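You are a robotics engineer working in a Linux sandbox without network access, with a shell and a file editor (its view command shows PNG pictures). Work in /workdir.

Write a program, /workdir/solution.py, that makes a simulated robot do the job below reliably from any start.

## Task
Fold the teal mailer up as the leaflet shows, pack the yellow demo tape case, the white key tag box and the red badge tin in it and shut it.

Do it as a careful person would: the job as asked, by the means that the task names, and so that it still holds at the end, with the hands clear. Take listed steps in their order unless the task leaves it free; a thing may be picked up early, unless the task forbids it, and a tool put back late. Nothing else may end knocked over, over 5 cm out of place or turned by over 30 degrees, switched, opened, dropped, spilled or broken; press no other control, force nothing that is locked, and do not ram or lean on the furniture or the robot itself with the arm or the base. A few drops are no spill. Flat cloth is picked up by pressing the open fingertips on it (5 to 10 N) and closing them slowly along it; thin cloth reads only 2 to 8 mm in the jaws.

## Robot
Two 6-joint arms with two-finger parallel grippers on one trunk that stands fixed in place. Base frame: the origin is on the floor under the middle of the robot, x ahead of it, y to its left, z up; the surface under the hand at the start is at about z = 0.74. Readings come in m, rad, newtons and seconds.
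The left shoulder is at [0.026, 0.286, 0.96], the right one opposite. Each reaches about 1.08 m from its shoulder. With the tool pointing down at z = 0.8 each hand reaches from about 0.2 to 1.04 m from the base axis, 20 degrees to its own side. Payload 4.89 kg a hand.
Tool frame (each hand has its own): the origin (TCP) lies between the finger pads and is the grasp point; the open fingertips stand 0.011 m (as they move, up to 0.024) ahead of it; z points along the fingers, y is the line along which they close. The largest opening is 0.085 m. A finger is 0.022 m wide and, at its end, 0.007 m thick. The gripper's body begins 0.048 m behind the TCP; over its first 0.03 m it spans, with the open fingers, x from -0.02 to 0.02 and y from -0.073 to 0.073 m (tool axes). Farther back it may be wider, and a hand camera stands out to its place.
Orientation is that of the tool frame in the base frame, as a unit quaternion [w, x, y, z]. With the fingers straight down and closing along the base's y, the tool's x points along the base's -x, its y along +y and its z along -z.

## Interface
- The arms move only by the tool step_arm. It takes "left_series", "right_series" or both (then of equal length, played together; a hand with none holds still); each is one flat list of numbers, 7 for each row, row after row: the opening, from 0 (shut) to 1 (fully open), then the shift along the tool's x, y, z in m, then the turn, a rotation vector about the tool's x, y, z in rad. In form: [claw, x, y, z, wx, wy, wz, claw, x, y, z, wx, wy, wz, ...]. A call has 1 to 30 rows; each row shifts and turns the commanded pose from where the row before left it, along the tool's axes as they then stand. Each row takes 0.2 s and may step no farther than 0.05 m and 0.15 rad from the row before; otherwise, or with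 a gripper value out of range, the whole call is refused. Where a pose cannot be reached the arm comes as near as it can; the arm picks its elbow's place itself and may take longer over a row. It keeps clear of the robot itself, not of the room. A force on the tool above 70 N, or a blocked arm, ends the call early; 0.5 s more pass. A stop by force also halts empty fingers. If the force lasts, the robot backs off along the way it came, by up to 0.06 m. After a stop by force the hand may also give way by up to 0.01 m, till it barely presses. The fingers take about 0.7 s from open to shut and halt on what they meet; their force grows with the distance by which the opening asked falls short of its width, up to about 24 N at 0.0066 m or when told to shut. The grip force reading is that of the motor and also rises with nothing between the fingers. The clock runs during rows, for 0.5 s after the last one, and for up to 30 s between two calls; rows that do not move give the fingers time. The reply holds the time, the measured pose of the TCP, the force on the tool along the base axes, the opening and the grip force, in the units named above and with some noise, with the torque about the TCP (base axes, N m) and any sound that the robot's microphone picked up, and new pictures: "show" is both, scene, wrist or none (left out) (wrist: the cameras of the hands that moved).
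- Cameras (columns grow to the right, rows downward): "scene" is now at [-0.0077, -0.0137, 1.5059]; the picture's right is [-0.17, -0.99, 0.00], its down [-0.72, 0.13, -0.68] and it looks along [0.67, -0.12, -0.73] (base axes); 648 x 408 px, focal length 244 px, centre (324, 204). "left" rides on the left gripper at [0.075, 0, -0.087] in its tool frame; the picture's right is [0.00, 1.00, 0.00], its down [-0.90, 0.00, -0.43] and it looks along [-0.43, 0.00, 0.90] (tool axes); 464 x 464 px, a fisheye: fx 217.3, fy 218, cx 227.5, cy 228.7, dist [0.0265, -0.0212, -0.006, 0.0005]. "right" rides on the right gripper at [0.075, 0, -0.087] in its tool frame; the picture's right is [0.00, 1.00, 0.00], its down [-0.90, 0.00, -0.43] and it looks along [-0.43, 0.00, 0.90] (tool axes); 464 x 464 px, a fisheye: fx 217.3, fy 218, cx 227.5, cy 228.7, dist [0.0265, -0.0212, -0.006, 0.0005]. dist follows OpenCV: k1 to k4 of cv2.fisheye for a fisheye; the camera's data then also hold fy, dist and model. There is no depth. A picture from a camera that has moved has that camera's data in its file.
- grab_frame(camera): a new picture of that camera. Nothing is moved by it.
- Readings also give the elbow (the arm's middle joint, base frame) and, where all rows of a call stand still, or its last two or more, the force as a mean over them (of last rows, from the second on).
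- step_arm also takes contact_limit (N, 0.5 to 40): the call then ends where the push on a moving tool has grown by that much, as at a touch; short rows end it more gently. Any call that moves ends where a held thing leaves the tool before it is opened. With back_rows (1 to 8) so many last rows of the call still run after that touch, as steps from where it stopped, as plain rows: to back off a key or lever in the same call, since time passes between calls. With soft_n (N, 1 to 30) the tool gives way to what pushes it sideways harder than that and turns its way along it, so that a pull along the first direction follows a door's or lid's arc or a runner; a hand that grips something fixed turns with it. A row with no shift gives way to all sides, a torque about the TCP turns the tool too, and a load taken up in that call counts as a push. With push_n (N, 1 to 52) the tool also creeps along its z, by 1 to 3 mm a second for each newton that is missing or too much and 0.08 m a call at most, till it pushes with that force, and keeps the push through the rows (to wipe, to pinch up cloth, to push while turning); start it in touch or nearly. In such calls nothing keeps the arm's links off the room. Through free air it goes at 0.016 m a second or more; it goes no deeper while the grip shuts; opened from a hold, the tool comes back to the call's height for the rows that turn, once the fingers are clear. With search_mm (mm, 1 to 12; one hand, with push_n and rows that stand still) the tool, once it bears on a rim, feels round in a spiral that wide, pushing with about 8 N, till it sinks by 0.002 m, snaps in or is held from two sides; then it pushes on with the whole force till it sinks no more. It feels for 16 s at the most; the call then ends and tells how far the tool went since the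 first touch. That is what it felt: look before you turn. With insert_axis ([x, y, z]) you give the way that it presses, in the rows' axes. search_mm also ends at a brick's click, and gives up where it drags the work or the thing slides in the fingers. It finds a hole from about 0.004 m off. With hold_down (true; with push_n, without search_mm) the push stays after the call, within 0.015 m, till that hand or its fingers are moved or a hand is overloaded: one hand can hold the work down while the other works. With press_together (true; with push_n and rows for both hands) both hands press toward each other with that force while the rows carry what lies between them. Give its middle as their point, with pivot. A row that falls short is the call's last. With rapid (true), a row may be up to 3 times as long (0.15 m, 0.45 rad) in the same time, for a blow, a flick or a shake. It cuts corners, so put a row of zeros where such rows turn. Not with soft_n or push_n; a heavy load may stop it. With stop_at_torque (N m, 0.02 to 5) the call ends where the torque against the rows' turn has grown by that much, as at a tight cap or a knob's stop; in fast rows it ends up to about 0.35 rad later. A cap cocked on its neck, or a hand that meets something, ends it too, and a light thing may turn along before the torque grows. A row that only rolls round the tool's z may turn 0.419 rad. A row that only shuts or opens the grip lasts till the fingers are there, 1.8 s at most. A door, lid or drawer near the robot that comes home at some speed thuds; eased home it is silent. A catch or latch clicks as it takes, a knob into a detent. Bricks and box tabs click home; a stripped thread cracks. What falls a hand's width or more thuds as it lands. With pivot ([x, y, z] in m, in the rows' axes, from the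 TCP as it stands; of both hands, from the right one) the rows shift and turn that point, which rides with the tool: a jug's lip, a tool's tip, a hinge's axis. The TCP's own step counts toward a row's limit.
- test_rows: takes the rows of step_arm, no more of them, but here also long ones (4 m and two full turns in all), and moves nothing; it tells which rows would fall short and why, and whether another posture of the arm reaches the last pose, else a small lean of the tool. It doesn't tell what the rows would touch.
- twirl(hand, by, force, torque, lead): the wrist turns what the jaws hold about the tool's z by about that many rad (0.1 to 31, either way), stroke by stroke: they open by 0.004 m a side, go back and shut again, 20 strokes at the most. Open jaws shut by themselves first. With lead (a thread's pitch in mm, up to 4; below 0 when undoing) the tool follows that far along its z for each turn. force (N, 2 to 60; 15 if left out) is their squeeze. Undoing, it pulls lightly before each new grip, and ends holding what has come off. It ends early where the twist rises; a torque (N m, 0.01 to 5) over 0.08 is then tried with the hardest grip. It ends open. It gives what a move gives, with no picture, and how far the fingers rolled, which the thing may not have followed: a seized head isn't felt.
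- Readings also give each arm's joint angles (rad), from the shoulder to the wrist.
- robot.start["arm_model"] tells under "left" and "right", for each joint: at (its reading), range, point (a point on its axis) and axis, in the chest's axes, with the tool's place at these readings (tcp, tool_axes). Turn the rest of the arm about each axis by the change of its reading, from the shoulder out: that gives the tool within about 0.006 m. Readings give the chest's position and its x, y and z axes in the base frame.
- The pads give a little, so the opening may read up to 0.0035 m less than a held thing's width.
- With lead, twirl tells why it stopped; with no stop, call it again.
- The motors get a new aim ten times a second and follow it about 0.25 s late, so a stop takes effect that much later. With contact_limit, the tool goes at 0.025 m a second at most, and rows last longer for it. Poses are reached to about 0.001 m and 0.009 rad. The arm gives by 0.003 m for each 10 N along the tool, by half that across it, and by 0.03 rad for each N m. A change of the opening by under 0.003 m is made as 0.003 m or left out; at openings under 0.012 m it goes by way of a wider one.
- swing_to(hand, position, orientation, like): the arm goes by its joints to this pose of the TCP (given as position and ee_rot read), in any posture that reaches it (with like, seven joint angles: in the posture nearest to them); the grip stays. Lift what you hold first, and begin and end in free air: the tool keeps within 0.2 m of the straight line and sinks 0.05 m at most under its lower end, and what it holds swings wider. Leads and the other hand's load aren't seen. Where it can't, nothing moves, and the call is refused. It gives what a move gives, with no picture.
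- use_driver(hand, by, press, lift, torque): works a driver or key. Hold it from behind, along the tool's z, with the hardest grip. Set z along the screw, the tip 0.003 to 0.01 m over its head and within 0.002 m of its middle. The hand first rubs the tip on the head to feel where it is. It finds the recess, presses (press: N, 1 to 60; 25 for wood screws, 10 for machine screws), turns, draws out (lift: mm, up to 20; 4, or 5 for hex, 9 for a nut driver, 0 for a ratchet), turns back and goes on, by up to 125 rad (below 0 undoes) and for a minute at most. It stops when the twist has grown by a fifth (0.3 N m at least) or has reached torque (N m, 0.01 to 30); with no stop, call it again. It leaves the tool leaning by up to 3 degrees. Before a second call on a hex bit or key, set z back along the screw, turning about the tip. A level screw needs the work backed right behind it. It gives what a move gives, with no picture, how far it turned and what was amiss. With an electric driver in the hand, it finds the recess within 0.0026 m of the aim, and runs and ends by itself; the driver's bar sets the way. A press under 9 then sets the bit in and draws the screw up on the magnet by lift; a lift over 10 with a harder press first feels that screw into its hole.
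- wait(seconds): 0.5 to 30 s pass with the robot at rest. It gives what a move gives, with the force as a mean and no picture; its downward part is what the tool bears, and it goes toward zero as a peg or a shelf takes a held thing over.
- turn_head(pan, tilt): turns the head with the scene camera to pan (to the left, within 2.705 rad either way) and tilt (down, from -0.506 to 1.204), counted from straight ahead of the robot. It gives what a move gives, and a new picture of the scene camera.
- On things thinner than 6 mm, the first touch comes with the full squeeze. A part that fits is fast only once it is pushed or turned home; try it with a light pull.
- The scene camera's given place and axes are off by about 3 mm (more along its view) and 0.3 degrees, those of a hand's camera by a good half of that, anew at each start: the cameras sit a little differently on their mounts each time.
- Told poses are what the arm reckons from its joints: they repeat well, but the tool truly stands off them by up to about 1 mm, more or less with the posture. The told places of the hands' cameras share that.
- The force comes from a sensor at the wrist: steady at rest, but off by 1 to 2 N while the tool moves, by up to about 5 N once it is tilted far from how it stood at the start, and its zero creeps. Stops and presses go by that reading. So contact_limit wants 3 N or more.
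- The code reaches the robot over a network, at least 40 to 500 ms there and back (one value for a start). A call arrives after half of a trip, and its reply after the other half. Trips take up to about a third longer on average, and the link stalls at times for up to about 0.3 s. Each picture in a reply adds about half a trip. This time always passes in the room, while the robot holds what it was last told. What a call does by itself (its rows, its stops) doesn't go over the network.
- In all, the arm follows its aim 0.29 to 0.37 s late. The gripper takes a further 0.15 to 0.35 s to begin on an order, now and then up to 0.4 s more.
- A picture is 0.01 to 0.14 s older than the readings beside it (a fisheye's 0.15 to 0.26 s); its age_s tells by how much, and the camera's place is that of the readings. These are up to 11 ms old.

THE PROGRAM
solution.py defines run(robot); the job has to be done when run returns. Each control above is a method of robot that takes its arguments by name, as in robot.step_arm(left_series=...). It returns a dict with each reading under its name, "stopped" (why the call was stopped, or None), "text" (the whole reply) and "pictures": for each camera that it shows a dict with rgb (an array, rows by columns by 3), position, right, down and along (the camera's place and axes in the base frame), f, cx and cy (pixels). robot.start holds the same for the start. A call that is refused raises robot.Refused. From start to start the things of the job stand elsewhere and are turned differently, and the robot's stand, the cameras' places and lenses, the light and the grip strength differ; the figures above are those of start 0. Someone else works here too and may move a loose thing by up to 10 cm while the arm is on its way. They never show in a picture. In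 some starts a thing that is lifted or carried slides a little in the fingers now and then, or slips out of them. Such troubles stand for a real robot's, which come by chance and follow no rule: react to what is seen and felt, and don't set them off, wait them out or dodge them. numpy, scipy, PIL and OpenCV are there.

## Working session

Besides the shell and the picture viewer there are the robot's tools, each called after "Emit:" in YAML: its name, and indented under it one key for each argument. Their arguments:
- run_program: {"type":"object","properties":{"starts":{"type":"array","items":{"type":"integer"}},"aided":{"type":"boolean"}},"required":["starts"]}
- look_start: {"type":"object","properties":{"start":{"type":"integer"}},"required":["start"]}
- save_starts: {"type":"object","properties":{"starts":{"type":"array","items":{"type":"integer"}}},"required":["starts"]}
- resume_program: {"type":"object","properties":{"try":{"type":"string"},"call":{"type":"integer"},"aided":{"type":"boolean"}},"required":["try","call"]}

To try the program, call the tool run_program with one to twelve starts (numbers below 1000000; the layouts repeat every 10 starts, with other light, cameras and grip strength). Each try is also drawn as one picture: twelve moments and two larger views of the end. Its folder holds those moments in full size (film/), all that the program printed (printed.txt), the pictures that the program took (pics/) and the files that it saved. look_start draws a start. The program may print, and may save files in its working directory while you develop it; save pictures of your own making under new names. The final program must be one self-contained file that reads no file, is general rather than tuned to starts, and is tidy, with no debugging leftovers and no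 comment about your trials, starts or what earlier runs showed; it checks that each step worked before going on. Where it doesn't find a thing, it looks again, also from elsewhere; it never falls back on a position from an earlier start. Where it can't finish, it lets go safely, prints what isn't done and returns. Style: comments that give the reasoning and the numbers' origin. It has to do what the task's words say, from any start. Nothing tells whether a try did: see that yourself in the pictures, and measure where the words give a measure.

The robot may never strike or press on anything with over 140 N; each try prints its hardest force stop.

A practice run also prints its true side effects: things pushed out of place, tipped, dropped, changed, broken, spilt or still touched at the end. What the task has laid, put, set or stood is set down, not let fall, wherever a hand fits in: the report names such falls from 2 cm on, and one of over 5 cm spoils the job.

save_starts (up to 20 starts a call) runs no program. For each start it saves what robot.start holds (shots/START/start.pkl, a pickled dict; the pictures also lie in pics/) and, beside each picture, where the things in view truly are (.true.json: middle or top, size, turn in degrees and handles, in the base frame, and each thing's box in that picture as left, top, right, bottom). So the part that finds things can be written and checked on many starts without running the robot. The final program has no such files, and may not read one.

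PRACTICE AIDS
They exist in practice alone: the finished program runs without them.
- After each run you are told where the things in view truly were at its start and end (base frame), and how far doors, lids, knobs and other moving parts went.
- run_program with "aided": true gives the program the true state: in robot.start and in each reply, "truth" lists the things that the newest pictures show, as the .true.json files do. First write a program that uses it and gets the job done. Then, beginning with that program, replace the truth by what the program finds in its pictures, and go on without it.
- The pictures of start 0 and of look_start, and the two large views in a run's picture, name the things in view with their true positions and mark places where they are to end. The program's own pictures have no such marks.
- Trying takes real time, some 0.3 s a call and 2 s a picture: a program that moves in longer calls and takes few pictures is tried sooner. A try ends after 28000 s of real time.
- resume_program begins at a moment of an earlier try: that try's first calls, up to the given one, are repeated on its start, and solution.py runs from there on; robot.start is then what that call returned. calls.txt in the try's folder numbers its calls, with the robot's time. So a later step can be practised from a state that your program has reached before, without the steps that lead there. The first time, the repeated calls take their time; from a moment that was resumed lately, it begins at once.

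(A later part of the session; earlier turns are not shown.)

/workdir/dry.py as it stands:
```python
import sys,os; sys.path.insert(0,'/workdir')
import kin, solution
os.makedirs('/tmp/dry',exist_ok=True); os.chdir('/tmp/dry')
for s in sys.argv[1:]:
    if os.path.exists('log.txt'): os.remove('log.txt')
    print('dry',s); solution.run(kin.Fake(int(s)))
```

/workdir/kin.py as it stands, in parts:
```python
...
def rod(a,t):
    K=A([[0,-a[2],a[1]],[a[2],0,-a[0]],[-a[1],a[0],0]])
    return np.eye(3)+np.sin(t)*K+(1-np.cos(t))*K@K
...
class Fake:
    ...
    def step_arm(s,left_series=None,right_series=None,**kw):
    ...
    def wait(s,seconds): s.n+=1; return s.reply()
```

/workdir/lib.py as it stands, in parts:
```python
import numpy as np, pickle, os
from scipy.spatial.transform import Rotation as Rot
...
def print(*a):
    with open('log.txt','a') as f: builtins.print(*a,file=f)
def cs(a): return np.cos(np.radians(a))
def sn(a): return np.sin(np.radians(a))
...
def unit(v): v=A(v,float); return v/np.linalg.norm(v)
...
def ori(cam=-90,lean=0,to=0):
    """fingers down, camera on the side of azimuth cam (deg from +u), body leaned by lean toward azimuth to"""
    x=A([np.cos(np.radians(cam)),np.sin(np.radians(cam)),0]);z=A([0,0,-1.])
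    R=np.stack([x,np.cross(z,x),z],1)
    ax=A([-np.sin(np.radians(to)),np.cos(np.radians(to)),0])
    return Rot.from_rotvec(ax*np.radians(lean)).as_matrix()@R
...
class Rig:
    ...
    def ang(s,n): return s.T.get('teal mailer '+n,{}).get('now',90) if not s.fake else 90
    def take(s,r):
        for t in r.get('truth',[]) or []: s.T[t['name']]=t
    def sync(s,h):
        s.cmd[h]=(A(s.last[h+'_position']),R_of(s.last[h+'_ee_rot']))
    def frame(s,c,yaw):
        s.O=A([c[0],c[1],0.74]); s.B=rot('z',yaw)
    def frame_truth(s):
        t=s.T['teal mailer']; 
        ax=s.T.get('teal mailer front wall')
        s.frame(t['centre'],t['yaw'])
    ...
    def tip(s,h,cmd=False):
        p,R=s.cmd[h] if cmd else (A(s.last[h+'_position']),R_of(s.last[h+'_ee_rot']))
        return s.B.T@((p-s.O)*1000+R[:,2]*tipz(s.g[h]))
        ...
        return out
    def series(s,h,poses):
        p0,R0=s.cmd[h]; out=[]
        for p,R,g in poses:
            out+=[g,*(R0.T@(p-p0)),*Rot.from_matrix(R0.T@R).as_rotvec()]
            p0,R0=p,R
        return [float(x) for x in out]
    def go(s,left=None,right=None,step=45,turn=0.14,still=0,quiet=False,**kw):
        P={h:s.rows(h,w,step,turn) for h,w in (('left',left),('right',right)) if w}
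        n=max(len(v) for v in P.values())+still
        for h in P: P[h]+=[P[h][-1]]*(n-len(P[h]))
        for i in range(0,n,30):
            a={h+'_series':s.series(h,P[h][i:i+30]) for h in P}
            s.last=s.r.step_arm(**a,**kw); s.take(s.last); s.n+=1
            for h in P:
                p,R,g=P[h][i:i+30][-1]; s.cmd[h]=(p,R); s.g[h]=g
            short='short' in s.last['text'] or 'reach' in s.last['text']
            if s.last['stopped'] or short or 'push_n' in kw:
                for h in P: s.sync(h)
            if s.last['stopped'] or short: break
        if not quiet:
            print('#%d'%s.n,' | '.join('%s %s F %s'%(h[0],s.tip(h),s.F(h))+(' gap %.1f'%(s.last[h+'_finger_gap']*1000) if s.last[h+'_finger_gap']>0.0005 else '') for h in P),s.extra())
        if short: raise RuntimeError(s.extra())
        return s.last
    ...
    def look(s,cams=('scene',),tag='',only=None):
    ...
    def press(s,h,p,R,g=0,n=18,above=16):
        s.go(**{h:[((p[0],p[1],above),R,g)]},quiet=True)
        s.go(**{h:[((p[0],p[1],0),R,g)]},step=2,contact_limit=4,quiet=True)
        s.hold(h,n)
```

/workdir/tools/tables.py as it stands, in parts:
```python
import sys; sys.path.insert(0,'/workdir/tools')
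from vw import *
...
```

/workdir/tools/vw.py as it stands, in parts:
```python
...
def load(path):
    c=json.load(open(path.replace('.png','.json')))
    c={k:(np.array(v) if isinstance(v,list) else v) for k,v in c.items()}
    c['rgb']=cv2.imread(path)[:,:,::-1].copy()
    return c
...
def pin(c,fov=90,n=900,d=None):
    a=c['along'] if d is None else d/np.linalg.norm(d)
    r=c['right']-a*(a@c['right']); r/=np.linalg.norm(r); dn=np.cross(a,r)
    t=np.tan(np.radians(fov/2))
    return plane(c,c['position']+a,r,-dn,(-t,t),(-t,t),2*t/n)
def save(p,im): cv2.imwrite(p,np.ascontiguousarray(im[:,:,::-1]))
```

```bash
cd /workdir
cat > geo.py <<'EOF'
import numpy as np
from kin import rod
A=np.array
TH=2.8
def mir(P,su=1,sv=1): return [(su*u,sv*v) for u,v in P]
EAR=[(90.5,62.5),(142,62.5),(146,66),(146,111.5),(121,126),(90.5,127)]
WING=[(82,134),(92,135),(105,141),(120,152),(133,166),(144,182),(144,215),(82,238)]
PAN={'base':(None,None,None,[(-93.3,-59),(93.3,-59),(93.3,59),(-93.3,59)]),
 'Fwall':('base',(0,-59),(0,-1),[(-90.5,-59),(90.5,-59),(90.5,-130),(-90.5,-130)]),
 'Bwall':('base',(0,59),(0,1),[(-90.5,59),(90.5,59),(90.5,130.3),(-90.5,130.3)]),
 'lid':('Bwall',(0,130.3),(0,1),[(-82,130.3),(82,130.3),(82,245),(-82,245)]),
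 'flap':('lid',(0,245),(0,1),[(-77.5,245),(77.5,245),(77.5,293),(72.5,305),(60.5,310),(-60.5,310),(-72.5,305),(-77.5,293)])}
for S,s in (('R',1),('L',-1)):
    PAN[S+'Fear']=('Fwall',(s*90.5,0),(s,0),mir(EAR,s,-1))
    PAN[S+'Bear']=('Bwall',(s*90.5,0),(s,0),mir(EAR,s,1))
    PAN[S+'wing']=('lid',(s*82,0),(s,0),mir(WING,s))
    PAN[S+'out']=('base',(s*93.3,0),(s,0),mir([(93.3,-60.5),(164.3,-60.5),(164.3,60.5),(93.3,60.5)],s))
    PAN[S+'top']=(S+'out',(s*164.3,0),(s,0),mir([(164.3,-55.5),(171.3,-55.5),(171.3,55.5),(164.3,55.5)],s))
    PAN[S+'in']=(S+'top',(s*171.3,0),(s,0),mir([(171.3,-55.5),(242,-53.3),(242,53.3),(171.3,55.5)],s))
def frames(ang):
    F={}
    for n,(par,p,d,P) in PAN.items():
        if par is None: F[n]=(np.eye(3),A([0,0,TH/2])); continue
        R=rod(A([d[1],-d[0],0.]),np.radians(ang.get(n,0))); p=A([*p,0.])
        Rp,tp=F[par]; F[n]=(Rp@R,tp+Rp@(p-R@p))
    return F
def sd(P,poly):
    poly=A(poly,float); a=poly; b=np.roll(poly,-1,0); e=b-a
    w=P[:,None,:2]-a; t=np.clip((w*e).sum(-1)/(e*e).sum(-1),0,1)
    d=np.linalg.norm(w-t[...,None]*e,axis=-1).min(1)
    cr=e[:,0]*w[...,1]-e[:,1]*w[...,0]; ins=(cr>=0).all(1)|(cr<=0).all(1)
    d=np.where(ins,-d,d); h=np.abs(P[:,2])-TH/2
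    return np.where((d>0)&(h>0),np.hypot(d,h),np.maximum(d,h))
def tipz(g):
    y=-5.7+42.7*g
    return 11+np.sqrt(57.5**2-y*y)-44
def prism(poly,hx,st=3.):
    poly=A(poly,float); pts=[]
    for a,b in zip(poly,np.roll(poly,-1,0)):
        n=int(np.linalg.norm(b-a)/st)+1
        pts+=[a+(b-a)*i/n for i in range(n)]
    pts=A(pts); xs=np.linspace(-hx,hx,int(2*hx/st)+2)
    return A([(x,*p) for x in xs for p in pts])
def link(a,b,r,hx):
    a=A(a);b=A(b);d=(b-a)/np.linalg.norm(b-a);n=A([-d[1],d[0]])
    return prism([a+r*n,b+r*n,b+r*d,b-r*n,a-r*n,a-r*d],hx)
def cyl(r,z0,z1,st=5):
    return A([(r*np.cos(t),r*np.sin(t),z) for t in np.arange(0,6.28,st/r) for z in np.arange(z0,z1+.1,st)])
_c={}
def grip(g):
    """surface points, relative to the middle of the fingertips, tool axes"""
    g=round(g,2)
    if g in _c: return _c[g]
    y=42.6*g; T=tipz(g); th=0.8*(1-g)
    de=(30.6+31.5*np.cos(th)+4.1*np.sin(th),54.9+31.5*np.sin(th)-4.1*np.cos(th)-138.4-T)
    half={'pad':prism([(y,0),(y+7.5,0),(y+7.5,-37.5),(y,-37.5)],11,2),
      'foll':prism([(y+7.5,-12),(y+13,-18),(y+15,-40),(y+30,-47),(y+30,-56),(y+2,-50),(y+2,-38)],12),
      'spring':link((13.2,-77.5-T),(y+7.7,-44.5),6,19.5),
      'coup':np.vstack([link((y+25.7,-51),de,6,13),link((30.6,-83.5-T),de,7,13)])}
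    o={k:np.vstack([v,v*[1,-1,1]]) for k,v in half.items()}
    o['body']=np.vstack([prism([(-38,-63-T),(38,-63-T),(42,-95-T),(-42,-95-T)],30,4),cyl(39,-142-T,-88-T)])
    o['cam']=prism([(-22,-75-T),(22,-75-T),(22,-120-T),(-22,-120-T)],28,5)+[67,0,0]
    o['wrist']=cyl(42,-300-T,-142-T,8)
    _c[g]=o; return o
def clear(p,R,g,ang,edge=-30,lim=6,other=None):
    F=frames(ang); out=[]
    for k,pts in grip(g).items():
        W=pts@R.T+A(p,float)
        for n,(Rp,tp) in F.items():
            L=(W-tp)@Rp; d=sd(L,PAN[n][3])
            if d.min()<lim: out.append('%s/%s %.0f'%(k,n,d.min()))
        d=np.maximum(W[:,2],edge-W[:,1]).min()
        if d<lim: out.append('%s/table %.0f'%(k,d))
    if other is not None:
        from scipy.spatial import cKDTree
        O=np.vstack(list(grip(other[2]).values()))@other[1].T+A(other[0],float)
        W=np.vstack(list(grip(g).values()))@R.T+A(p,float)
        d=cKDTree(O).query(W[::3])[0].min()
        if d<40: out.append('HANDS %.0f'%d)
    return out
EOF
cat >> lib.py <<'EOF'
def aim(body,cam):
    """tool with its body along `body` from the tip, camera as near as can be to side `cam`"""
    z=-unit(body); x=A(cam,float); x=unit(x-z*(x@z))
    return np.stack([x,np.cross(z,x),z],1)
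def slerp(R0,R1,t): return R0@Rot.from_rotvec(Rot.from_matrix(R0.T@R1).as_rotvec()*np.clip(t,0,1)).as_matrix()
def against(P,n,R,g=0):
    """tip position at which the fingertips' end touches, at P, a face with outward normal n"""
    n=unit(n); hy=42.6*g+7.5
    c=R[:,0]*11*np.clip(4*(R[:,0]@n),-1,1)+R[:,1]*hy*np.clip(4*(R[:,1]@n),-1,1)
    p=A(P,float)+c
    return p+n*(11*abs(R[:,0]@n)+hy*abs(R[:,1]@n)-c@n)
EOF
cat > t1.py <<'EOF'
from lib import *
from builtins import print
from geo import clear,frames
# back wall
R0=aim((1,0.15,0.85),(-1,0,1))
R1=aim((0.55,0.55,1),(-1,0.2,0))
R2=aim((0.25,0.0,1),(-1,0.0,0))
hold=((-205,15,3),ori(180,8,180),0.6)
def bw(a,r,u,R,off=0):
    n=A([0,sn(a),-cs(a)]); P=A([u,59+r*cs(a),1.4+r*sn(a)])+n*(1.4+off)
    return against(P,n,R)
for a in (8,15,30,45,60,75,90):
    R=slerp(R0,R1,(a-15)/60)
    s=-R[:,2]@A([0,sn(a),-cs(a)])
    p=bw(a,208,62,R,max(0,-s)/R[0,2]*-15)
    print(a,p,round(s,2),clear(p,R,0,{'Bwall':a},other=hold))
for r,u in ((180,50),(150,40),(100,20),(58,10)):
    p=bw(90,r,u,R1); print(r,p,clear(p,R1,0,{'Bwall':90},other=hold))
for a in (100,120,140,155):
    R=slerp(R1,R2,(a-90)/50)
    p=bw(a,58,10,R); print(a,p,clear(p,R,0,{'Bwall':a},other=hold),clear(*hold,{'Bwall':a}))
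EOF
python3 t1.py
```

```text
8 [ 68.6 273.3   7.7] -0.62 ['pad/flap 0', 'pad/table -1', 'foll/flap -1', 'foll/table 6']
15 [ 68.5 270.7  33.6] -0.59 ['pad/flap 0', 'foll/flap -1']
30 [ 69.7 251.6  85.2] -0.52 ['pad/flap 0', 'foll/flap -1']
45 [ 70.7 218.1 132.7] -0.35 ['pad/flap -0', 'foll/flap -1', 'spring/flap 5']
60 [ 61.  174.1 176.8] -0.09 ['pad/flap 0', 'foll/flap -1', 'spring/flap 1']
75 [ 53.5 124.4 201. ] 0.22 ['pad/flap -0', 'foll/flap -1']
90 [ 53.5  70.6 208.5] 0.43 ['pad/flap -0', 'foll/flap 3']
180 [ 41.5  70.6 180.5] ['pad/lid -0', 'pad/flap 3', 'foll/lid 6', 'foll/flap 2', 'coup/flap -1']
150 [ 31.5  70.6 150.5] ['pad/lid -0', 'foll/lid 3', 'foll/flap 2', 'coup/flap -1']
100 [ 11.5  70.6 100.5] ['pad/lid -0', 'foll/lid 2', 'coup/lid -1', 'coup/flap -1', 'body/lid 6']
58 [ 1.5 70.6 58.5] ['pad/Bwall -0', 'foll/Bwall 4', 'foll/lid 2', 'coup/lid -1', 'body/lid 6']
100 [ 1.1 60.2 58.7] ['pad/Bwall -0', 'foll/Bwall 5', 'foll/lid 4', 'coup/lid -1'] ['pad/Lin -1', 'pad/table 1']
120 [ 0.2 40.1 53.8] ['pad/Bwall 0'] ['pad/Lin -1', 'pad/table 1']
140 [ 2.1 23.3 42.1] ['pad/Bwall -0'] ['pad/Lin -1', 'pad/table 1']
155 [ 0.6 14.6 29.8] ['pad/Bwall -0'] ['pad/Lin -1', 'pad/table 1']
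```

```bash
cd /workdir; cat > steps.py <<'EOF'
from lib import *
IN=30
def target(g):
    b=g.T.get('order board') or {'centre':A(g.T['red badge tin']['centre'])-[0.01,0,0]}
    ex=round((b['centre'][0]-0.2)/0.05)*0.05
    return (ex+IN/1000,b['centre'][1]-0.07-0.244-0.03)
def drag(g):
    g.frame_truth(); R=ori(-90)
    g.go(right=[((0,15,150),R,1),((0,15,20),R,1)])
    g.go(right=[((0,15,0),R,1)],step=2,contact_limit=4)
    z=g.tip('right')[2]
    g.frame(target(g),-90)
    g.go(right=[((0,15,z),R,1)],step=8,push_n=10)
    g.go(right=[((0,15,z+30),R,1),((100,15,150),R,0)])
    g.look(['right'],only=['x'])
    if not g.fake: g.frame_truth()
def bw(a,r,u,R,off=0):
    n=A([0,sn(a),-cs(a)]); P=A([u,59+r*cs(a),1.4+r*sn(a)])+n*(1.4+off)
    return against(P,n,R)
def fw(a,r,u,R,off=0):
    n=A([0,-sn(a),-cs(a)]); P=A([u,-59-r*cs(a),1.4+r*sn(a)])+n*(1.4+off)
    return against(P,n,R)
def back_wall(g,top=155):
    R0=aim((1,0.1,0.85),(-1,0,1)); R1=aim((0.4,0.75,1),(-1,0.2,0)); R2=aim((0.25,0.0,1),(-1,0.0,0))
    Rl=ori(-90,10,225)
    g.go(left=[((-35,-110,120),Rl,0),((-35,-110,12),Rl,0)],right=[((125,270,120),R0,0),((125,270,14),R0,0)])
    g.go(left=[((-35,-110,-20),Rl,0)],step=4,still=2)
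    g.look(only=['Bwall','Fwall','lid'])
    g.go(right=[((68,270,12),R0,0)],step=10)
    Rh=ori(180,8,180)
    g.go(left=[((-35,-110,10),Rl,0)],step=5)
    g.go(left=[((-35,-110,60),Rl,0),((-205,15,60),Rh,0.6)])
    g.look(only=['Bwall','Fwall','lid'])
    g.press('left',(-205,15),Rh,0.6,30)
    W=[]
    for a in range(15,91,15):
        R=slerp(R0,R1,(a-15)/60); s=-R[:,2]@A([0,sn(a),-cs(a)])
        W.append((bw(a,208,62,R,max(0,-s)/R[0,2]*-15),R))
    g.go(right=W[:2],step=12); g.look(only=['Bwall','flap','lid'])
    g.go(right=W[2:],step=15); g.look(only=['Bwall','flap','lid'])
    g.go(right=[(bw(90,200,58,R1,8),R1),(bw(90,58,0,R1,4),R1)],step=20)
    def over(a):
        R=slerp(R1,R2,(a-90)/50); return (bw(a,58,0,R),R)
    g.go(right=[over(a) for a in range(90,141,10)],step=6,still=2); g.look()
    for a in range(145,top+1,5):
        g.go(right=[over(a)],step=6,still=2); g.look()
    g.go(right=[over(a) for a in range(150,79,-10)]+[((30,110,60),R1)],step=10); g.look()
def front_wall(g,top=155):
    R1=aim((0.4,0.75,1),(-1,0.2,0))
    F0=aim((0.5,-1,0.9),(0.3,-1,-1)); F1=aim((0.3,-0.6,1),(0,-1,0)); F2=aim((0.2,-0.15,1),(0,-1,0))
    g.go(right=[((220,110,120),ori(180,30,0)),((220,-150,120),F0),((35,-190,-25),F0),((35,-118,-25),F0)])
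    W=[]
    for a in range(0,91,10):
        R=slerp(F0,F1,(a-40)/50); W.append((fw(a,58,35,R,max(0,45-a)/3),R))
    g.go(right=W,step=8); g.look()
    def over(a):
        R=slerp(F1,F2,(a-90)/50); return (fw(a,58,35,R),R)
    g.go(right=[over(a) for a in range(90,141,10)],step=6,still=2); g.look()
    for a in range(145,top+1,5):
        g.go(right=[over(a)],step=6,still=2); g.look()
    g.r.wait(seconds=5)
    g.go(right=[over(a) for a in range(150,79,-10)]+[((35,-110,60),F1)],step=10); g.look(['scene','right','left'])
EOF
cat > solution.py <<'EOF'
import sys; sys.path.insert(0,'/workdir')
from steps import *
def run(robot):
    g=Rig(robot)
    drag(g); back_wall(g); front_wall(g)
EOF
python3 dry.py 1 2 4 6 8
```

```text
dry 1
call 31 REACH {'right': (23, False, [-1.01, 0.37, 2.86, 3.4, 0.68, -1.29])}
dry 2
call 31 REACH {'right': (18, False, [-1.35, -0.92, 2.86, 1.78, 0.86, -1.36])}
call 32 REACH {'right': (0, False, [-1.22, -1.66, 2.86, 0.35, 0.63, -1.72])}
call 34 REACH {'right': (0, False, [-0.16, 0.36, 2.86, 3.74, 1.24, 0.01])}
call 43 REACH {'right': (12, False, [-0.16, 0.36, 2.86, 3.74, 1.24, 0.01])}
dry 4
call 31 REACH {'right': (22, False, [-0.93, 0.23, 2.86, 3.35, 0.7, -1.17])}
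dry 6
call 31 REACH {'right': (16, False, [-0.61, -0.42, 2.86, 2.79, 1.05, -0.23])}
call 32 REACH {'right': (0, False, [0.26, 1.5, 2.75, 4.76, 1.41, -0.0])}
dry 8
call 31 REACH {'right': (18, False, [-0.4, -0.05, 2.86, 3.41, 1.07, -0.21])}
```

```bash
cd /workdir; python3 - <<'EOF'
s=open('steps.py').read()
i=s.index('def front_wall')
s=s[:i]+'''def front_wall(g,top=155):
    F0=aim((-0.3,-0.65,1),(0,-1,0)); F1=aim((-0.2,-0.45,1),(0,-1,0)); F2=aim((-0.2,-0.15,1),(0,-1,0))
    Rh=ori(0,8,0)
    g.go(left=[((-205,15,100),ori(180,8,180),0)],right=[((215,110,120),ori(-90,20,0))])
    g.go(left=[((-180,-150,100),F0),((-35,-160,30),F0)],right=[((205,15,100),Rh,0.6)])
    g.press('right',(205,15),Rh,0.6,30)
    g.go(left=[((-35,-150,-22),F0),((-35,-126,-24),F0)],step=15)
    W=[]
    for a in range(0,91,10):
        R=slerp(F0,F1,(a-40)/50); W.append((fw(a,58,-35,R,max(0,55-a)/3.5),R))
    g.go(left=W,step=8); g.look()
    def over(a):
        R=slerp(F1,F2,(a-90)/50); return (fw(a,58,-35,R),R)
    g.go(left=[over(a) for a in range(90,141,10)],step=6,still=2); g.look()
    for a in range(145,top+1,5):
        g.go(left=[over(a)],step=6,still=2); g.look()
    g.r.wait(seconds=5)
    g.go(left=[over(a) for a in range(150,79,-10)]+[((-35,-110,60),F1)],step=10); g.look(['scene','right','left'])
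'''
open('steps.py','w').write(s)
EOF
python3 dry.py 1 2 4 6 8; python3 - <<'EOF'
import sys; sys.path.insert(0,'/workdir')
from steps import *
from builtins import print
from geo import clear
F0=aim((-0.3,-0.65,1),(0,-1,0)); F1=aim((-0.2,-0.45,1),(0,-1,0))
for a in range(0,91,10):
    R=slerp(F0,F1,(a-40)/50); p=fw(a,58,-35,R,max(0,55-a)/3.5)
    b=a-15
    while any('Fwall -' in c for c in clear(p,R,0,{'Fwall':b},lim=0)): b+=1
    print(a,p,b)
EOF
```

```text
dry 1
dry 2
dry 4
dry 6
dry 8
0 [ -40.5 -126.3  -23.4] 5
10 [ -40.5 -127.9  -10.3] 12
20 [ -40.5 -126.7    2.8] 21
30 [ -40.5 -122.8   15.3] 31
40 [ -39.7 -116.6   26.7] 41
50 [ -38.5 -108.3   37. ] 52
60 [-37.3 -99.3  44.6] 61
70 [-36.2 -90.3  49.9] 71
80 [-35.1 -80.6  53.4] 80
90 [-34.1 -70.5  55. ] 91
```

Emit:
run_program:
  starts: [2]
  aided: true

```text
start 2: the program ran to its end; ended at 109 s after 51 calls; force stops 0; side effects: tape mailer on the floor; project bench is still touched; picture: runs/011_start2/film.png
truly, at the start (base frame, m): teal mailer middle [0.652, -0.195, 0.741], turned -114.0 degrees; yellow demo tape case middle [0.74, 0.125, 0.783], turned -90.0 degrees; teal mailer inside top [0.655, -0.197, 0.743], turned -114.0 degrees; white key tag box middle [0.556, 0.08, 0.757], turned 178.0 degrees; red badge tin middle [0.66, 0.125, 0.758], turned -90.0 degrees; teal mailer right back ear middle [0.689, -0.34, 0.741], turned to 0.0 degrees (shut 90.0, open 0.0); teal mailer right outer wall middle [0.599, -0.313, 0.741], turned to -0.0 degrees (shut 90.0, open 0.0); teal mailer right wall top middle [0.583, -0.348, 0.741], turned to 0.0 degrees (shut 90.0, open 0.0); teal mailer right inner wall middle [0.567, -0.383, 0.741], turned to 0.0 degrees (shut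 90.0, open 0.0); teal mailer back wall middle [0.738, -0.234, 0.741], turned to -0.0 degrees (shut 90.0, open 0.0); teal mailer right lid wing middle [0.778, -0.371, 0.741], turned to 0.0 degrees (shut 90.0, open 0.0); teal mailer right front ear middle [0.519, -0.263, 0.741], turned to -0.0 degrees (shut 90.0, open 0.0); order board middle [0.65, 0.125, 0.744], turned -90.0 degrees; teal mailer lid middle [0.823, -0.272, 0.741], turned to -0.0 degrees (shut 90.0, open 0.0); teal mailer front wall middle [0.566, -0.157, 0.741], turned to 0.0 degrees (shut 90.0, open 0.0); teal mailer left back ear middle [0.784, -0.127, 0.741], turned to 0.0 degrees (shut 90.0, open 0.0)
truly, at the end (base frame, m): teal mailer middle [0.555, -0.103, 0.002], turned 102.0 degrees; yellow demo tape case middle [0.74, 0.125, 0.783], turned -90.0 degrees; teal mailer inside top [0.551, -0.104, 0.003], turned 102.0 degrees; white key tag box middle [0.556, 0.08, 0.757], turned 178.0 degrees; red badge tin middle [0.66, 0.125, 0.758], turned -90.0 degrees; order board middle [0.65, 0.125, 0.744], turned -90.0 degrees; blue t-shirt middle [0.877, -0.623, 0.774], its own corners (two of the hem, then the upper outer ends) [[0.877, -0.692, 0.742], [0.877, -0.636, 0.741], [0.971, -0.596, 0.741], [0.795, -0.683, 0.745]], the middle of its top edge [0.882, -0.532, 0.741], 21% lying open; rally car leaflet middle [0.801, -0.512, 0.503], turned -90.0 degrees
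truly, parts that move: teal mailer right back ear turns from 90 (shut) to 0 (open) degrees: 0 at the start, 0 to 0.3 on the way, 0.3 at the end; teal mailer right outer wall turns from 90 (shut) to 0 (open) degrees: -0 at the start, -0 to -0 on the way, 0 at the end; teal mailer right wall top turns from 90 (shut) to 0 (open) degrees: 0 at the start, 0 to 0 on the way, -0 at the end; teal mailer right inner wall turns from 90 (shut) to 0 (open) degrees: 0 at the start, 0 to 0 on the way, 0 at the end; teal mailer back wall turns from 90 (shut) to 0 (open) degrees: -0 at the start, -0 to -0 on the way, 0 at the end; teal mailer right lid wing turns from 90 (shut) to 0 (open) degrees: 0 at the start, 0 to 0.2 on the way, 0.2 at the end; teal mailer right front ear turns from 90 (shut) to 0 (open) degrees: -0 at the start, -0 to 0.3 on the way, 0.3 at the end; teal mailer lid turns from 90 (shut) to 0 (open) degrees: -0 at the start, -0 to -0 on the way, -0 at the end
```

```bash
cd /workdir; cat $(ls -d runs/* | tail -1)/log.txt
```

```text
#1 r [ 0.1 14.1 20.2] F [-0.4  0.4  0.2] gap 85.3 
#2 r [ 0.1 14.6  3.1] F [-0.3  0.4  0.9] gap 85.3 stopped in row 10 (right hand): the force on the tool changed by as much as was asked; the commanded pose now lies on the row's line, as far along as 
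#3 r [ 0.7 16.9  0.1] F [-0.4  3.2  8.3] gap 88.0 
#4 r [ 99.6  13.6 146.6] F [-0.3  0.3 -0.6] 
   #5  box [-25.  50.   1.] yaw -103.0 tilt 0
#6 l [ -35.2 -110.1   11.9] F [-0.2  0.4  0.1] | r [124.1 268.6  10.3] F [ 1.6 -0.4  0.3] 
#7 l [ -34.8 -110.1  -20.2] F [0.1 0.2 0.3] heard: thud
   #8  box [-111.2   50.3 -624. ] yaw 104.0 tilt 27
#9 r [ 68.  268.3   8.6] F [ 2.8 -1.2  3.2] 
#10 l [ -35.  -110.6    9.8] F [0.4 0.5 0.1] 
#11 l [-204.3   14.8   60.5] F [-0.3 -0.1  0.2] gap 51.2 
   #12  box [ -94.3    3.9 -738. ] yaw 102.0 tilt 0
#15 hold left [-205.1   16.     1.3] [ 0.6 -0.7 20.7] 
#16 r [ 69.2 250.7  80.9] F [ 1.3 -0.2  0.8] 
   #17  box [ -94.3    3.9 -738. ] yaw 102.0 tilt 0
#18 r [ 52.   69.  202.5] F [-0.5 -0.5  0.9] 
   #19  box [ -94.3    3.9 -738. ] yaw 102.0 tilt 0
#20 r [-9.3 72.4 52.7] F [-0.1 -0.9  1.8] 
#21 r [-8.  21.5 38.9] F [0.6 0.6 0.6] 
   #22  box [ -94.3    3.9 -738. ] yaw 102.0 tilt 0
#23 r [-9.1 18.7 34.6] F [-0.1  0.1  1. ] 
   #24  box [ -94.3    3.9 -738. ] yaw 102.0 tilt 0
#25 r [-8.7 15.2 30.6] F [-0.2  0.7  0.3] 
   #26  box [ -94.3    3.9 -738. ] yaw 102.0 tilt 0
#27 r [-9.2 13.4 26.5] F [0.5 0.2 0.5] 
   #28  box [ -94.3    3.9 -738. ] yaw 102.0 tilt 0
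#29 r [ 29.8 108.5  56.2] F [ 0.1 -0.7  1. ] 
   #30  box [ -94.3    3.9 -738. ] yaw 102.0 tilt 0
#31 l [-205.4   13.5   67.7] F [-0.1 -0.1 -0.2] | r [ 62.3 108.6  65.2] F [ 0.3 -0.7  0.2] stopped in row 3 (left hand): the held thing left the tool; the commanded pose is now the measured one
#32 l [ -34.1 -159.3   30. ] F [-0.5  1.7  0.3] | r [205.   14.  100.5] F [0.4 0.7 0.2] gap 50.8 
#35 hold right [205.3  15.4   0.2] [-1.   1.5 17.6] 
#36 l [ -34.6 -126.1  -23.8] F [ 0.1  0.7 -0.2] 
#37 l [-34.2 -70.2  55.5] F [ 0.1  0.2 -0.1] 
   #38  box [ -94.3    3.9 -738. ] yaw 102.0 tilt 0
#39 l [-30.2 -26.7  40. ] F [ 0.4 -0.1  0.2] 
   #40  box [ -94.3    3.9 -738. ] yaw 102.0 tilt 0
#41 l [-29.6 -23.8  36.1] F [ 0.3 -0.1  0.1] 
   #42  box [ -94.3    3.9 -738. ] yaw 102.0 tilt 0
#43 l [-28.8 -20.5  31.6] F [-0.3 -0.1  0.3] 
   #44  box [ -94.3    3.9 -738. ] yaw 102.0 tilt 0
#45 l [-29.1 -17.6  27.2] F [ 0.1  0.6 -0.1] 
   #46  box [ -94.3    3.9 -738. ] yaw 102.0 tilt 0
#47 l [ -34.8 -109.1   60.3] F [ 0.1  1.4 -0.2] 
   #50  box [ -94.3    3.9 -738. ] yaw 102.0 tilt 0
```

```bash
cd /workdir; cat > tools/sheet.py <<'EOF'
import sys,glob; sys.path.insert(0,'/workdir/tools')
from vw import *
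# sheet.py run pattern... : contact sheet; scene pictures are cropped round the mailer
run=sorted(glob.glob('/workdir/runs/'+sys.argv[1]+'*'))[-1]
fs=sorted(glob.glob(run+'/pics/*.png')); sel=sys.argv[2:]
if not sel: print([f.split('/')[-1][:-4] for f in fs]); sys.exit()
out=[]
for k in sel:
    if k.startswith('@'):
        i=[int(x) if x else None for x in k[1:].split(':')]
        out+=fs[slice(*i)] if len(i)>1 else [fs[i[0]]]
    else: out+=[f for f in fs if f.split('/')[-1].startswith(k)]
T=[]; S=464 if len(out)>2 else 640
for f in out:
    c=load(f); im=c['rgb']
    if 'scene' in f:
        st=int(run.split('start')[1].split('_')[0])%10
        P=np.array([[.58,.63,.48,.48,.63,.63,.48,.63,.53,.63][st]+0.05,[-.27,-.27,-.22,-.22,-.22,-.22,-.12,-.17,-.07,-.22][st],0.8])
        im=pin(c,40,S,P-c['position'])
    else: im=cv2.resize(im,(S,S),interpolation=cv2.INTER_CUBIC)
    im=np.ascontiguousarray(im); cv2.putText(im,f.split('/')[-1][:-4],(5,20),0,0.6,(255,255,0),2); T.append(im)
n=min(3,len(T))
while len(T)%n: T.append(T[0]*0)
save('/workdir/pics/s.png',np.vstack([np.hstack(T[i:i+n]) for i in range(0,len(T),n)]))
EOF
python3 tools/sheet.py 011 @3:5
```

```text
(no output)
```

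View /workdir/pics/s.png

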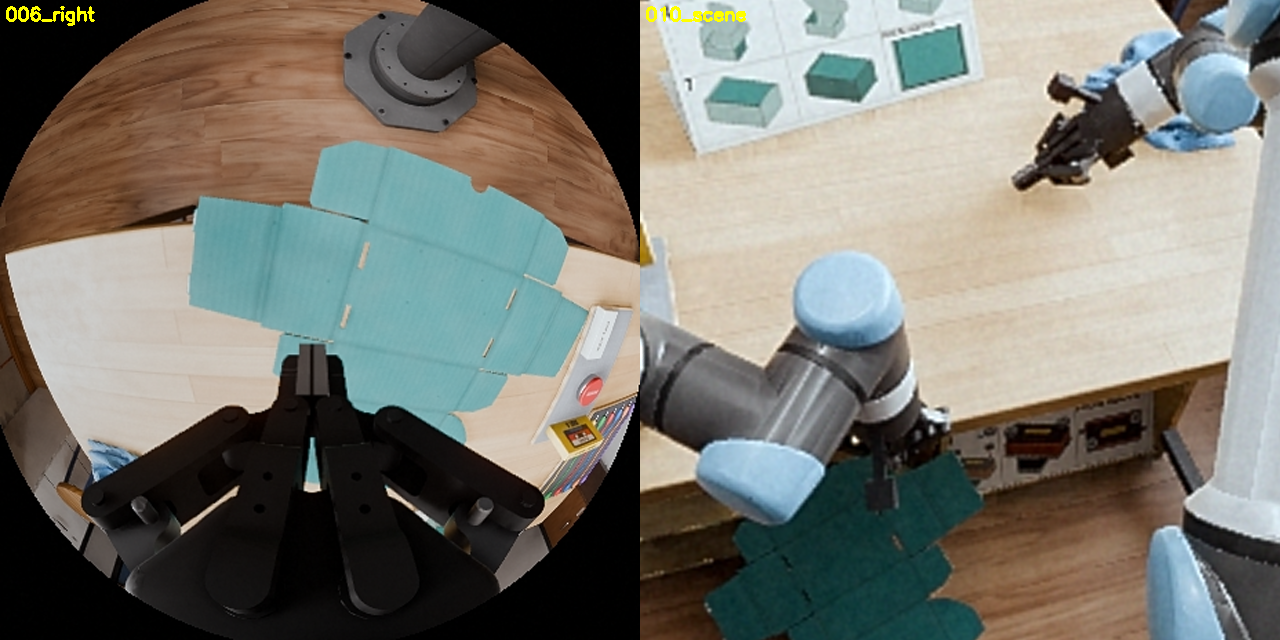

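```bash
cd /workdir; python3 - <<'EOF'
s=open('lib.py').read()
s=s.replace("""        for i in range(0,n,30):
            a={h+'_series':s.series(h,P[h][i:i+30]) for h in P}
            s.last=s.r.step_arm(**a,**kw); s.take(s.last); s.n+=1
""","""        i=-30
        while i+30<n:
            i+=30
            a={h+'_series':s.series(h,P[h][i:i+30]) for h in P}
            s.last=s.r.step_arm(**a,**kw); s.take(s.last); s.n+=1
            if s.last['stopped'] and 'left the tool' in s.last['text'] and not s.carry:
                k=int(re.search(r'in row (\\d+)',s.last['text']).group(1))
                for h in P: s.sync(h)
                near=min(range(i,min(n,i+k)),key=lambda j:sum(np.linalg.norm(P[h][j][0]-s.cmd[h][0]) for h in P))
                lead={h:s.lead(h,P[h][near]) for h in P}; m=max(len(v) for v in lead.values())
                for h in P: P[h]=lead[h]+[lead[h][-1]]*(m-len(lead[h]))+P[h][near+1:]
                n=len(P[h]); i=-30; continue
""")
s=s.replace("    def series(","""    def lead(s,h,wp):
        p0,R0=s.cmd[h]; p,R,g=wp; rv=Rot.from_matrix(R0.T@R).as_rotvec()
        n=int(max(1,np.ceil(np.linalg.norm(p-p0)/0.04),np.ceil(np.linalg.norm(rv)/0.14)))
        return [(p0+(p-p0)*i/n,R0@Rot.from_rotvec(rv*i/n).as_matrix(),g) for i in range(1,n+1)]
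    def series(""")
s=s.replace("import numpy as np, pickle, os","import numpy as np, pickle, os, re").replace("s.n=0\n","s.n=0; s.carry=False\n")
open('lib.py','w').write(s)
EOF
cat > solution.py <<'EOF'
import sys; sys.path.insert(0,'/workdir')
from steps import *
def run(robot):
    g=Rig(robot); R=ori(-90)
    def drag(op,n,dx,dy,da,step=8):
        g.frame_truth(); t=g.T['teal mailer']
        g.go(right=[((0,15,40),R,op),((0,15,12),R,op)],quiet=True)
        g.go(right=[((0,15,0),R,op)],step=2,contact_limit=4,quiet=True)
        g.go(right=[(g.tip('right'),R,op)],still=4,push_n=n)
        z=g.tip('right')[2]
        g.frame(A(t['centre'][:2])+[dx,dy],t['yaw']+da)
        g.go(right=[((0,15,z),R,op)],step=step,turn=0.04,push_n=n)
        print(g.last['right_torque'])
        g.go(right=[((0,15,40),R,op)],quiet=True)
        g.look(['right'],only=['x'],tag=str((op,n,dx,dy,da,'want',t['yaw']+da)))
    drag(0.8,8,-0.06,-0.04,0)
    drag(0.8,8,0,0,15)
    drag(0.8,20,0,0,-15)
    drag(0.8,8,0,0.06,10)
    drag(0.0,8,0,-0.06,0)
    drag(0.95,4,0,0.04,-10)
EOF
```

```text
(no output)
```

Emit:
run_program:
  starts: [3]
  aided: true

```text
start 3: the program ran to its end; ended at 61 s after 38 calls; force stops 1, the hardest at 70 N; side effects: none; picture: runs/012_start3/film.png
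truly, at the start (base frame, m): teal mailer middle [0.672, -0.256, 0.741], turned -108.0 degrees; yellow demo tape case middle [0.733, 0.123, 0.783], turned -89.0 degrees; teal mailer inside top [0.676, -0.257, 0.743], turned -108.0 degrees; white key tag box middle [0.554, 0.165, 0.757], turned -14.0 degrees; red badge tin middle [0.653, 0.122, 0.758], turned -89.0 degrees; green patch plug middle [0.762, 0.268, 0.754], turned -90.0 degrees; yellow patch plug middle [0.762, 0.228, 0.754], turned -90.0 degrees; red patch plug middle [0.762, 0.308, 0.754], turned -90.0 degrees; blue patch plug middle [0.762, 0.348, 0.754], turned -90.0 degrees; order board middle [0.643, 0.121, 0.744], turned -89.0 degrees; orange patch plug middle [0.762, 0.388, 0.754], turned -90.0 degrees; purple patch plug middle [0.762, 0.428, 0.754], turned -90.0 degrees; green patch lead middle [0.895, 0.268, 0.752]; yellow patch lead middle [0.895, 0.228, 0.752]; red patch lead middle [0.895, 0.308, 0.752]; patch lead board middle [0.895, 0.328, 0.744], turned -90.0 degrees
truly, at the end (base frame, m): teal mailer middle [0.635, -0.256, 0.741], turned -106.0 degrees; yellow demo tape case middle [0.733, 0.123, 0.783], turned -89.0 degrees; teal mailer inside top [0.639, -0.257, 0.743], turned -106.0 degrees; white key tag box middle [0.554, 0.165, 0.757], turned -14.0 degrees; red badge tin middle [0.653, 0.122, 0.758], turned -89.0 degrees; teal mailer back wall middle [0.726, -0.282, 0.742], turned to 0.0 degrees (shut 90.0, open 0.0); teal mailer front wall middle [0.545, -0.231, 0.742], turned to 0.1 degrees (shut 90.0, open 0.0); teal mailer left outer wall middle [0.67, -0.132, 0.742], turned to 0.0 degrees (shut 90.0, open 0.0); teal mailer left back ear middle [0.756, -0.169, 0.742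], turned to 0.2 degrees (shut 90.0, open 0.0); teal mailer left front ear middle [0.577, -0.119, 0.742], turned to 0.2 degrees (shut 90.0, open 0.0); teal mailer left wall top middle [0.68, -0.094, 0.742], turned to 0.0 degrees (shut 90.0, open 0.0); teal mailer right outer wall middle [0.601, -0.38, 0.742], turned to 0.0 degrees (shut 90.0, open 0.0); teal mailer right back ear middle [0.694, -0.393, 0.742], turned to 0.0 degrees (shut 90.0, open 0.0); teal mailer right front ear middle [0.514, -0.343, 0.742], turned to 0.0 degrees (shut 90.0, open 0.0); teal mailer lid middle [0.816, -0.307, 0.742], turned to -0.0 degrees (shut 90.0, open 0.0); teal mailer left inner wall middle [0.691, -0.058, 0.742], turned to 0.0 degrees (shut 90.0, open 0.0)
truly, parts that move: teal mailer back wall turns from 90 (shut) to 0 (open) degrees: -0 at the start, -0 to -0 on the way, 0 at the end; teal mailer front wall turns from 90 (shut) to 0 (open) degrees: 0 at the start, 0 to 0.1 on the way, 0.1 at the end; teal mailer right outer wall turns from 90 (shut) to 0 (open) degrees: -0 at the start, -0 to 0.1 on the way, 0 at the end; teal mailer left outer wall turns from 90 (shut) to 0 (open) degrees: -0 at the start, -0 to 0.1 on the way, 0 at the end; teal mailer right back ear turns from 90 (shut) to 0 (open) degrees: 0 at the start, 0 to 0 on the way, 0 at the end; teal mailer left back ear turns from 90 (shut) to 0 (open) degrees: 0 at the start, 0 to 0.2 on the way, 0.2 at the end; teal mailer right front ear turns from 90 (shut) to 0 (open) degrees: -0 at the start, -0 to -0 on the way, 0 at the end; teal mailer left front ear turns from 90 (shut) to 0 (open) degrees: -0 at the start, -0 to 0.2 on the way, 0.2 at the end
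```

```bash
cd /workdir; cat $(ls -d runs/* | tail -1)/log.txt
```

```text
#3 r [-0.2 14.2  2.2] F [-0.2 -2.   8.1] gap 69.7 
#4 r [-1.6 16.9  2.1] F [-2.7  3.   7.9] gap 69.9 
[0.16, -0.02, -0.06]
   #6 (0.8, 8, -0.06, -0.04, 0, 'want', -108.0) box [-24.9  11.9   1. ] yaw -105.0 tilt 0
#9 r [ 1.3 13.5  2.1] F [-0.5 -1.5  8.6] gap 69.7 
#10 r [ 0.8 14.5  2.1] F [ 2.  -2.5  9. ] gap 69.9 
[-0.09, 0.17, -0.19]
   #13 (0.8, 8, 0, 0, 15, 'want', -90.0) box [0. 1. 1.] yaw -105.0 tilt 0
#16 r [-1.1 15.1  1. ] F [ 0.3 -4.9 19.5] gap 72.5 
#17 r [-1.6 14.3  1.4] F [-0.1 -2.4  6.5] gap 69.7 stops so far: 1, the hardest at 70 N ; stopped in row 7 (right hand): the force on the tool passed its limit at 70 N (the readings are from after the 
[-0.05, 0.03, -0.05]
   #19 (0.8, 20, 0, 0, -15, 'want', -120.0) box [0.9 0.5 1. ] yaw -105.0 tilt 0
#22 r [-0.5 15.7  2.4] F [ 0.  -2.   7.6] gap 68.8 stops so far: 1, the hardest at 70 N
#23 r [ 1.5 15.9  2.2] F [ 3.6 -0.3  8.3] gap 69.9 stops so far: 1, the hardest at 70 N
[-0.26, 0.01, -0.11]
   #26 (0.8, 8, 0, 0.06, 10, 'want', -95.0) box [26.8  3.3  1. ] yaw -104.0 tilt 0
#29 r [-0.2 15.4  2.7] F [ 0.8 -1.5  7. ] stops so far: 1, the hardest at 70 N
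#30 r [ 0.1 14.4  2.5] F [-2.8 -2.1  8.1] stops so far: 1, the hardest at 70 N
[0.05, 0.05, 0.0]
   #32 (0.0, 8, 0, -0.06, 0, 'want', -104.0) box [-33.   -4.1   1. ] yaw -103.0 tilt 0
#35 r [-0.1 15.   2.6] F [-0.  -0.7  4.1] gap 81.7 stops so far: 1, the hardest at 70 N
#36 r [ 0.3 15.9  2.5] F [1.7 1.1 3.6] gap 82.1 stops so far: 1, the hardest at 70 N
[-0.08, 0.03, 0.03]
   #38 (0.95, 4, 0, 0.04, -10, 'want', -113.0) box [23.8  7.9  1. ] yaw -106.0 tilt 0
```

```bash
cd /workdir
python3 - <<'EOF'
s=open('steps.py').read()
i=s.index('def drag'); j=s.index('def bw(')
s=s[:i]+'''AX={'left':A([0.06,0.42]),'right':A([0.06,-0.42])}
def settruth(g,c=None,yaw=None):
    if g.fake and c is not None: g.T['teal mailer']=dict(g.T['teal mailer'],centre=list(c),yaw=yaw)
    t=g.T['teal mailer']; g.frame(t['centre'],t['yaw'])
def touch(g,h,p,R,op=0,above=12,low=-4):
    g.go(**{h:[((p[0],p[1],above),R,op)]},quiet=True)
    g.go(**{h:[((p[0],p[1],low),R,op)]},step=2,contact_limit=3.5,quiet=True)
    return g.tip(h)[2] if not g.fake else 0
def drag(g):
    settruth(g); c1=A(target(g))
    def world(c,yaw,p): return A(c[:2])+rot('z',yaw)[:2,:2]@A(p)/1000
    for k in range(3):
        t=g.T['teal mailer']; c0=A(t['centre'][:2]); y0=t['yaw']
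        L=world(c0,y0,(-162,79)); far=np.linalg.norm(L-AX['left'])-0.935
        if far<0: break
        R=ori(-90,6,-90)
        g.go(right=[((-162,79,110),R,0)])
        z=touch(g,'right',(-162,79),R)-0.5
        Lt=world(c1,-90,(-155,72)); d=unit(Lt-L)*min(far*1.3+0.02,np.linalg.norm(Lt-L)-0.03)
        db=g.B[:2,:2].T@d*1000
        r=A([146,-15.]); turn=-np.degrees((r[0]*db[1]-r[1]*db[0])/(140**2+r@r))
        g.go(right=[((-155,72,z),R),((-155+db[0],72+db[1],z),rot('z',turn)@R)],step=10)
        g.go(right=[((-159+db[0],76+db[1],z+3),rot('z',turn)@R),((-159+db[0],76+db[1],110),rot('z',turn)@R),((0,100,130),ori(-90))])
        g.look(['right'],only=['x'],tag='turn %.0f'%turn)
        settruth(g,world(L+d,y0+turn,(162,-79)),y0+turn)
    Rl=ori(-90,6,-90); Rr=ori(-90)
    g.go(left=[((-162,79,110),Rl,0)],right=[((162,79,110),Rr,0)])
    zl=touch(g,'left',(-162,79),Rl)-0.5; zr=touch(g,'right',(162,79),Rr)-0.5
    print('table',zl,zr)
    Ls=[];Rs=[]
    for t in np.linspace(0,1,9):
        a=y0+(-90-y0)*min(1,t*1.3); c=c0+(c1-c0)*t
        M=rot('z',a-y0); o=g.B.T@A([*(c-c0),0])*1000
        Ls.append((o+M@[-154.5,72,zl],M@Rl)); Rs.append((o+M@[154.5,71.5,zr],M@Rr))
    n=max(np.linalg.norm(Ls[2][0]-Ls[1][0]),np.linalg.norm(Rs[2][0]-Rs[1][0])); m=int(np.ceil(n/8))
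    def dense(W): return [W[0]]*3+[(a[0]+(b[0]-a[0])*i/m,slerp(a[1],b[1],i/m)) for a,b in zip(W,W[1:]) for i in range(1,m+1)]
    g.go(left=dense(Ls),right=dense(Rs),still=2)
    g.frame(c1,-90)
    g.go(left=[((-159,77,zl+2),Rl),((-159,77,110),Rl)],right=[((159,77,zr+2),Rr),((159,77,110),Rr)])
    g.look(['right'],only=['x'])
    t=g.T['teal mailer']
    if not g.fake:
        assert np.linalg.norm(A(t['centre'][:2])-c1)<0.006 and abs(t['yaw']+90)<2
        g.frame_truth()
'''+s[j:]
i=s.index('def back_wall')
s=s[:i]+'''def back_wall(g,top=155):
    R0=aim((1,0.1,0.85),(-1,0,1)); R1=aim((0.4,0.75,1),(-1,0.2,0)); R2=aim((0.4,0.1,1),(-1,0.0,0))
    Rl=ori(-90,15,225)
    g.go(left=[((-35,-110,110),Rl,0),((-35,-110,14),Rl,0)],right=[((125,270,120),R0,0),((125,270,16),R0,0)])
    g.go(left=[((-35,-110,-17),Rl,0)],step=4,still=2)
    g.look(only=['Bwall','Fwall','lid'])
    g.go(right=[((68,270,14),R0,0)],step=10)
    g.go(left=[((-35,-110,10),Rl,0)],step=5)
    g.go(left=[((-35,-110,40),Rl,0),((-10,25,40),Rl,0)])
    g.press('left',(-10,25),Rl,0,25)
    def lift(a):
        R=slerp(R0,R1,(a-15)/60); s=-R[:,2]@A([0,sn(a),-cs(a)])
        return (bw(a,208,62,R,max(0,-s)/R[0,2]*-15),R)
    g.go(right=[lift(15),lift(30)],step=12); g.look(only=['Bwall','flap','lid'])
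    g.go(right=[lift(45),lift(60),lift(75)],step=15); g.look(only=['Bwall','flap','lid'])
    g.go(right=[lift(60),lift(45)],step=15)
    Rh=ori(180,8,180)
    g.go(left=[((-10,25,40),Rl,0),((-205,20,40),Rh,0)])
    g.look(only=['Bwall','Fwall','lid'])
    g.press('left',(-205,20),Rh,0,30)
    def over(a,r,u):
        R=slerp(R1,R2,(a-90)/50); return (bw(a,r,u,R),R)
    g.go(right=[lift(60),lift(75),over(90,185,45),over(105,165,30),over(120,150,10),over(135,130,0),over(140,100,0),over(140,62,0)],step=15,still=2); g.look()
    for a in range(145,top+1,5):
        g.go(right=[over(a,62,0)],step=6,still=2); g.look()
    g.go(right=[over(a,62,0) for a in range(150,79,-10)]+[((30,110,60),R1)],step=10); g.look()
def front_wall(g,top=155):
    F0=aim((-0.3,-0.65,1),(0,-1,0)); F1=aim((-0.2,-0.45,1),(0,-1,0)); F2=aim((-0.35,-0.3,1),(0,-1,0))
    Rh=aim((0.6,-0.22,1),(0,-1,0))
    g.go(left=[((-205,15,100),ori(180,8,180),0)],right=[((200,130,100),aim((0.7,0.3,1),(0,-1,0)))])
    g.go(left=[((-180,-150,100),F0),((-35,-160,30),F0)],right=[((220,10,100),Rh,0),((110,25,50),Rh,0)])
    g.press('right',(70,33),Rh,0,30,above=20)
    g.go(left=[((-35,-150,-22),F0),((-35,-126,-24),F0)],step=15)
    W=[]
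    for a in range(0,91,10):
        R=slerp(F0,F1,(a-40)/50); W.append((fw(a,58,-25,R,max(0,55-a)/3.5),R))
    g.go(left=W,step=8); g.look()
    def over(a):
        R=slerp(F1,F2,(a-90)/50); return (fw(a,58,-25,R),R)
    g.go(left=[over(a) for a in range(90,141,10)],step=6,still=2); g.look()
    for a in range(145,top+1,5):
        g.go(left=[over(a)],step=6,still=2); g.look()
    g.r.wait(seconds=5)
    g.go(left=[over(a) for a in range(150,79,-10)]+[((-35,-110,60),F1)],step=10); g.look(['scene','right','left'])
'''
open('steps.py','w').write(s)
EOF
cat > solution.py <<'EOF'
import sys; sys.path.insert(0,'/workdir')
from steps import *
def run(robot):
    g=Rig(robot)
    drag(g); back_wall(g); front_wall(g)
EOF
python3 dry.py 0 1 2 3 4 5 6 7 8 9;  python3 - <<'EOF'
import sys; sys.path.insert(0,'/workdir')
from steps import *
from builtins import print
from geo import clear
Rh=aim((0.6,-0.22,1),(0,-1,0));F2=aim((-0.35,-0.3,1),(0,-1,0))
for a in (120,140,155): print(clear((70,33,7),Rh,0,{'Fwall':a,'Bwall':90},other=(fw(a,58,-25,F2),F2,0)))
EOF
```

```text
dry 0
dry 1
dry 2
dry 3
dry 4
call 1 REACH {'right': (8, False, [0.22, 1.35, 0.06, 1.47, 1.66, 0.94])}
call 2 REACH {'right': (0, False, [0.22, 1.37, 0.13, 1.56, 1.66, 0.94])}
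call 3 REACH {'right': (0, True, [0.22, 1.42, 0.19, 1.67, 1.66, 0.94])}
dry 5
dry 6
dry 7
dry 8
dry 9
['pad/base -1', 'pad/table 1']
['pad/base -1', 'pad/table 1']
['pad/base -1', 'pad/table 1', 'spring/Fwall 4', 'spring/RFear 5']
```

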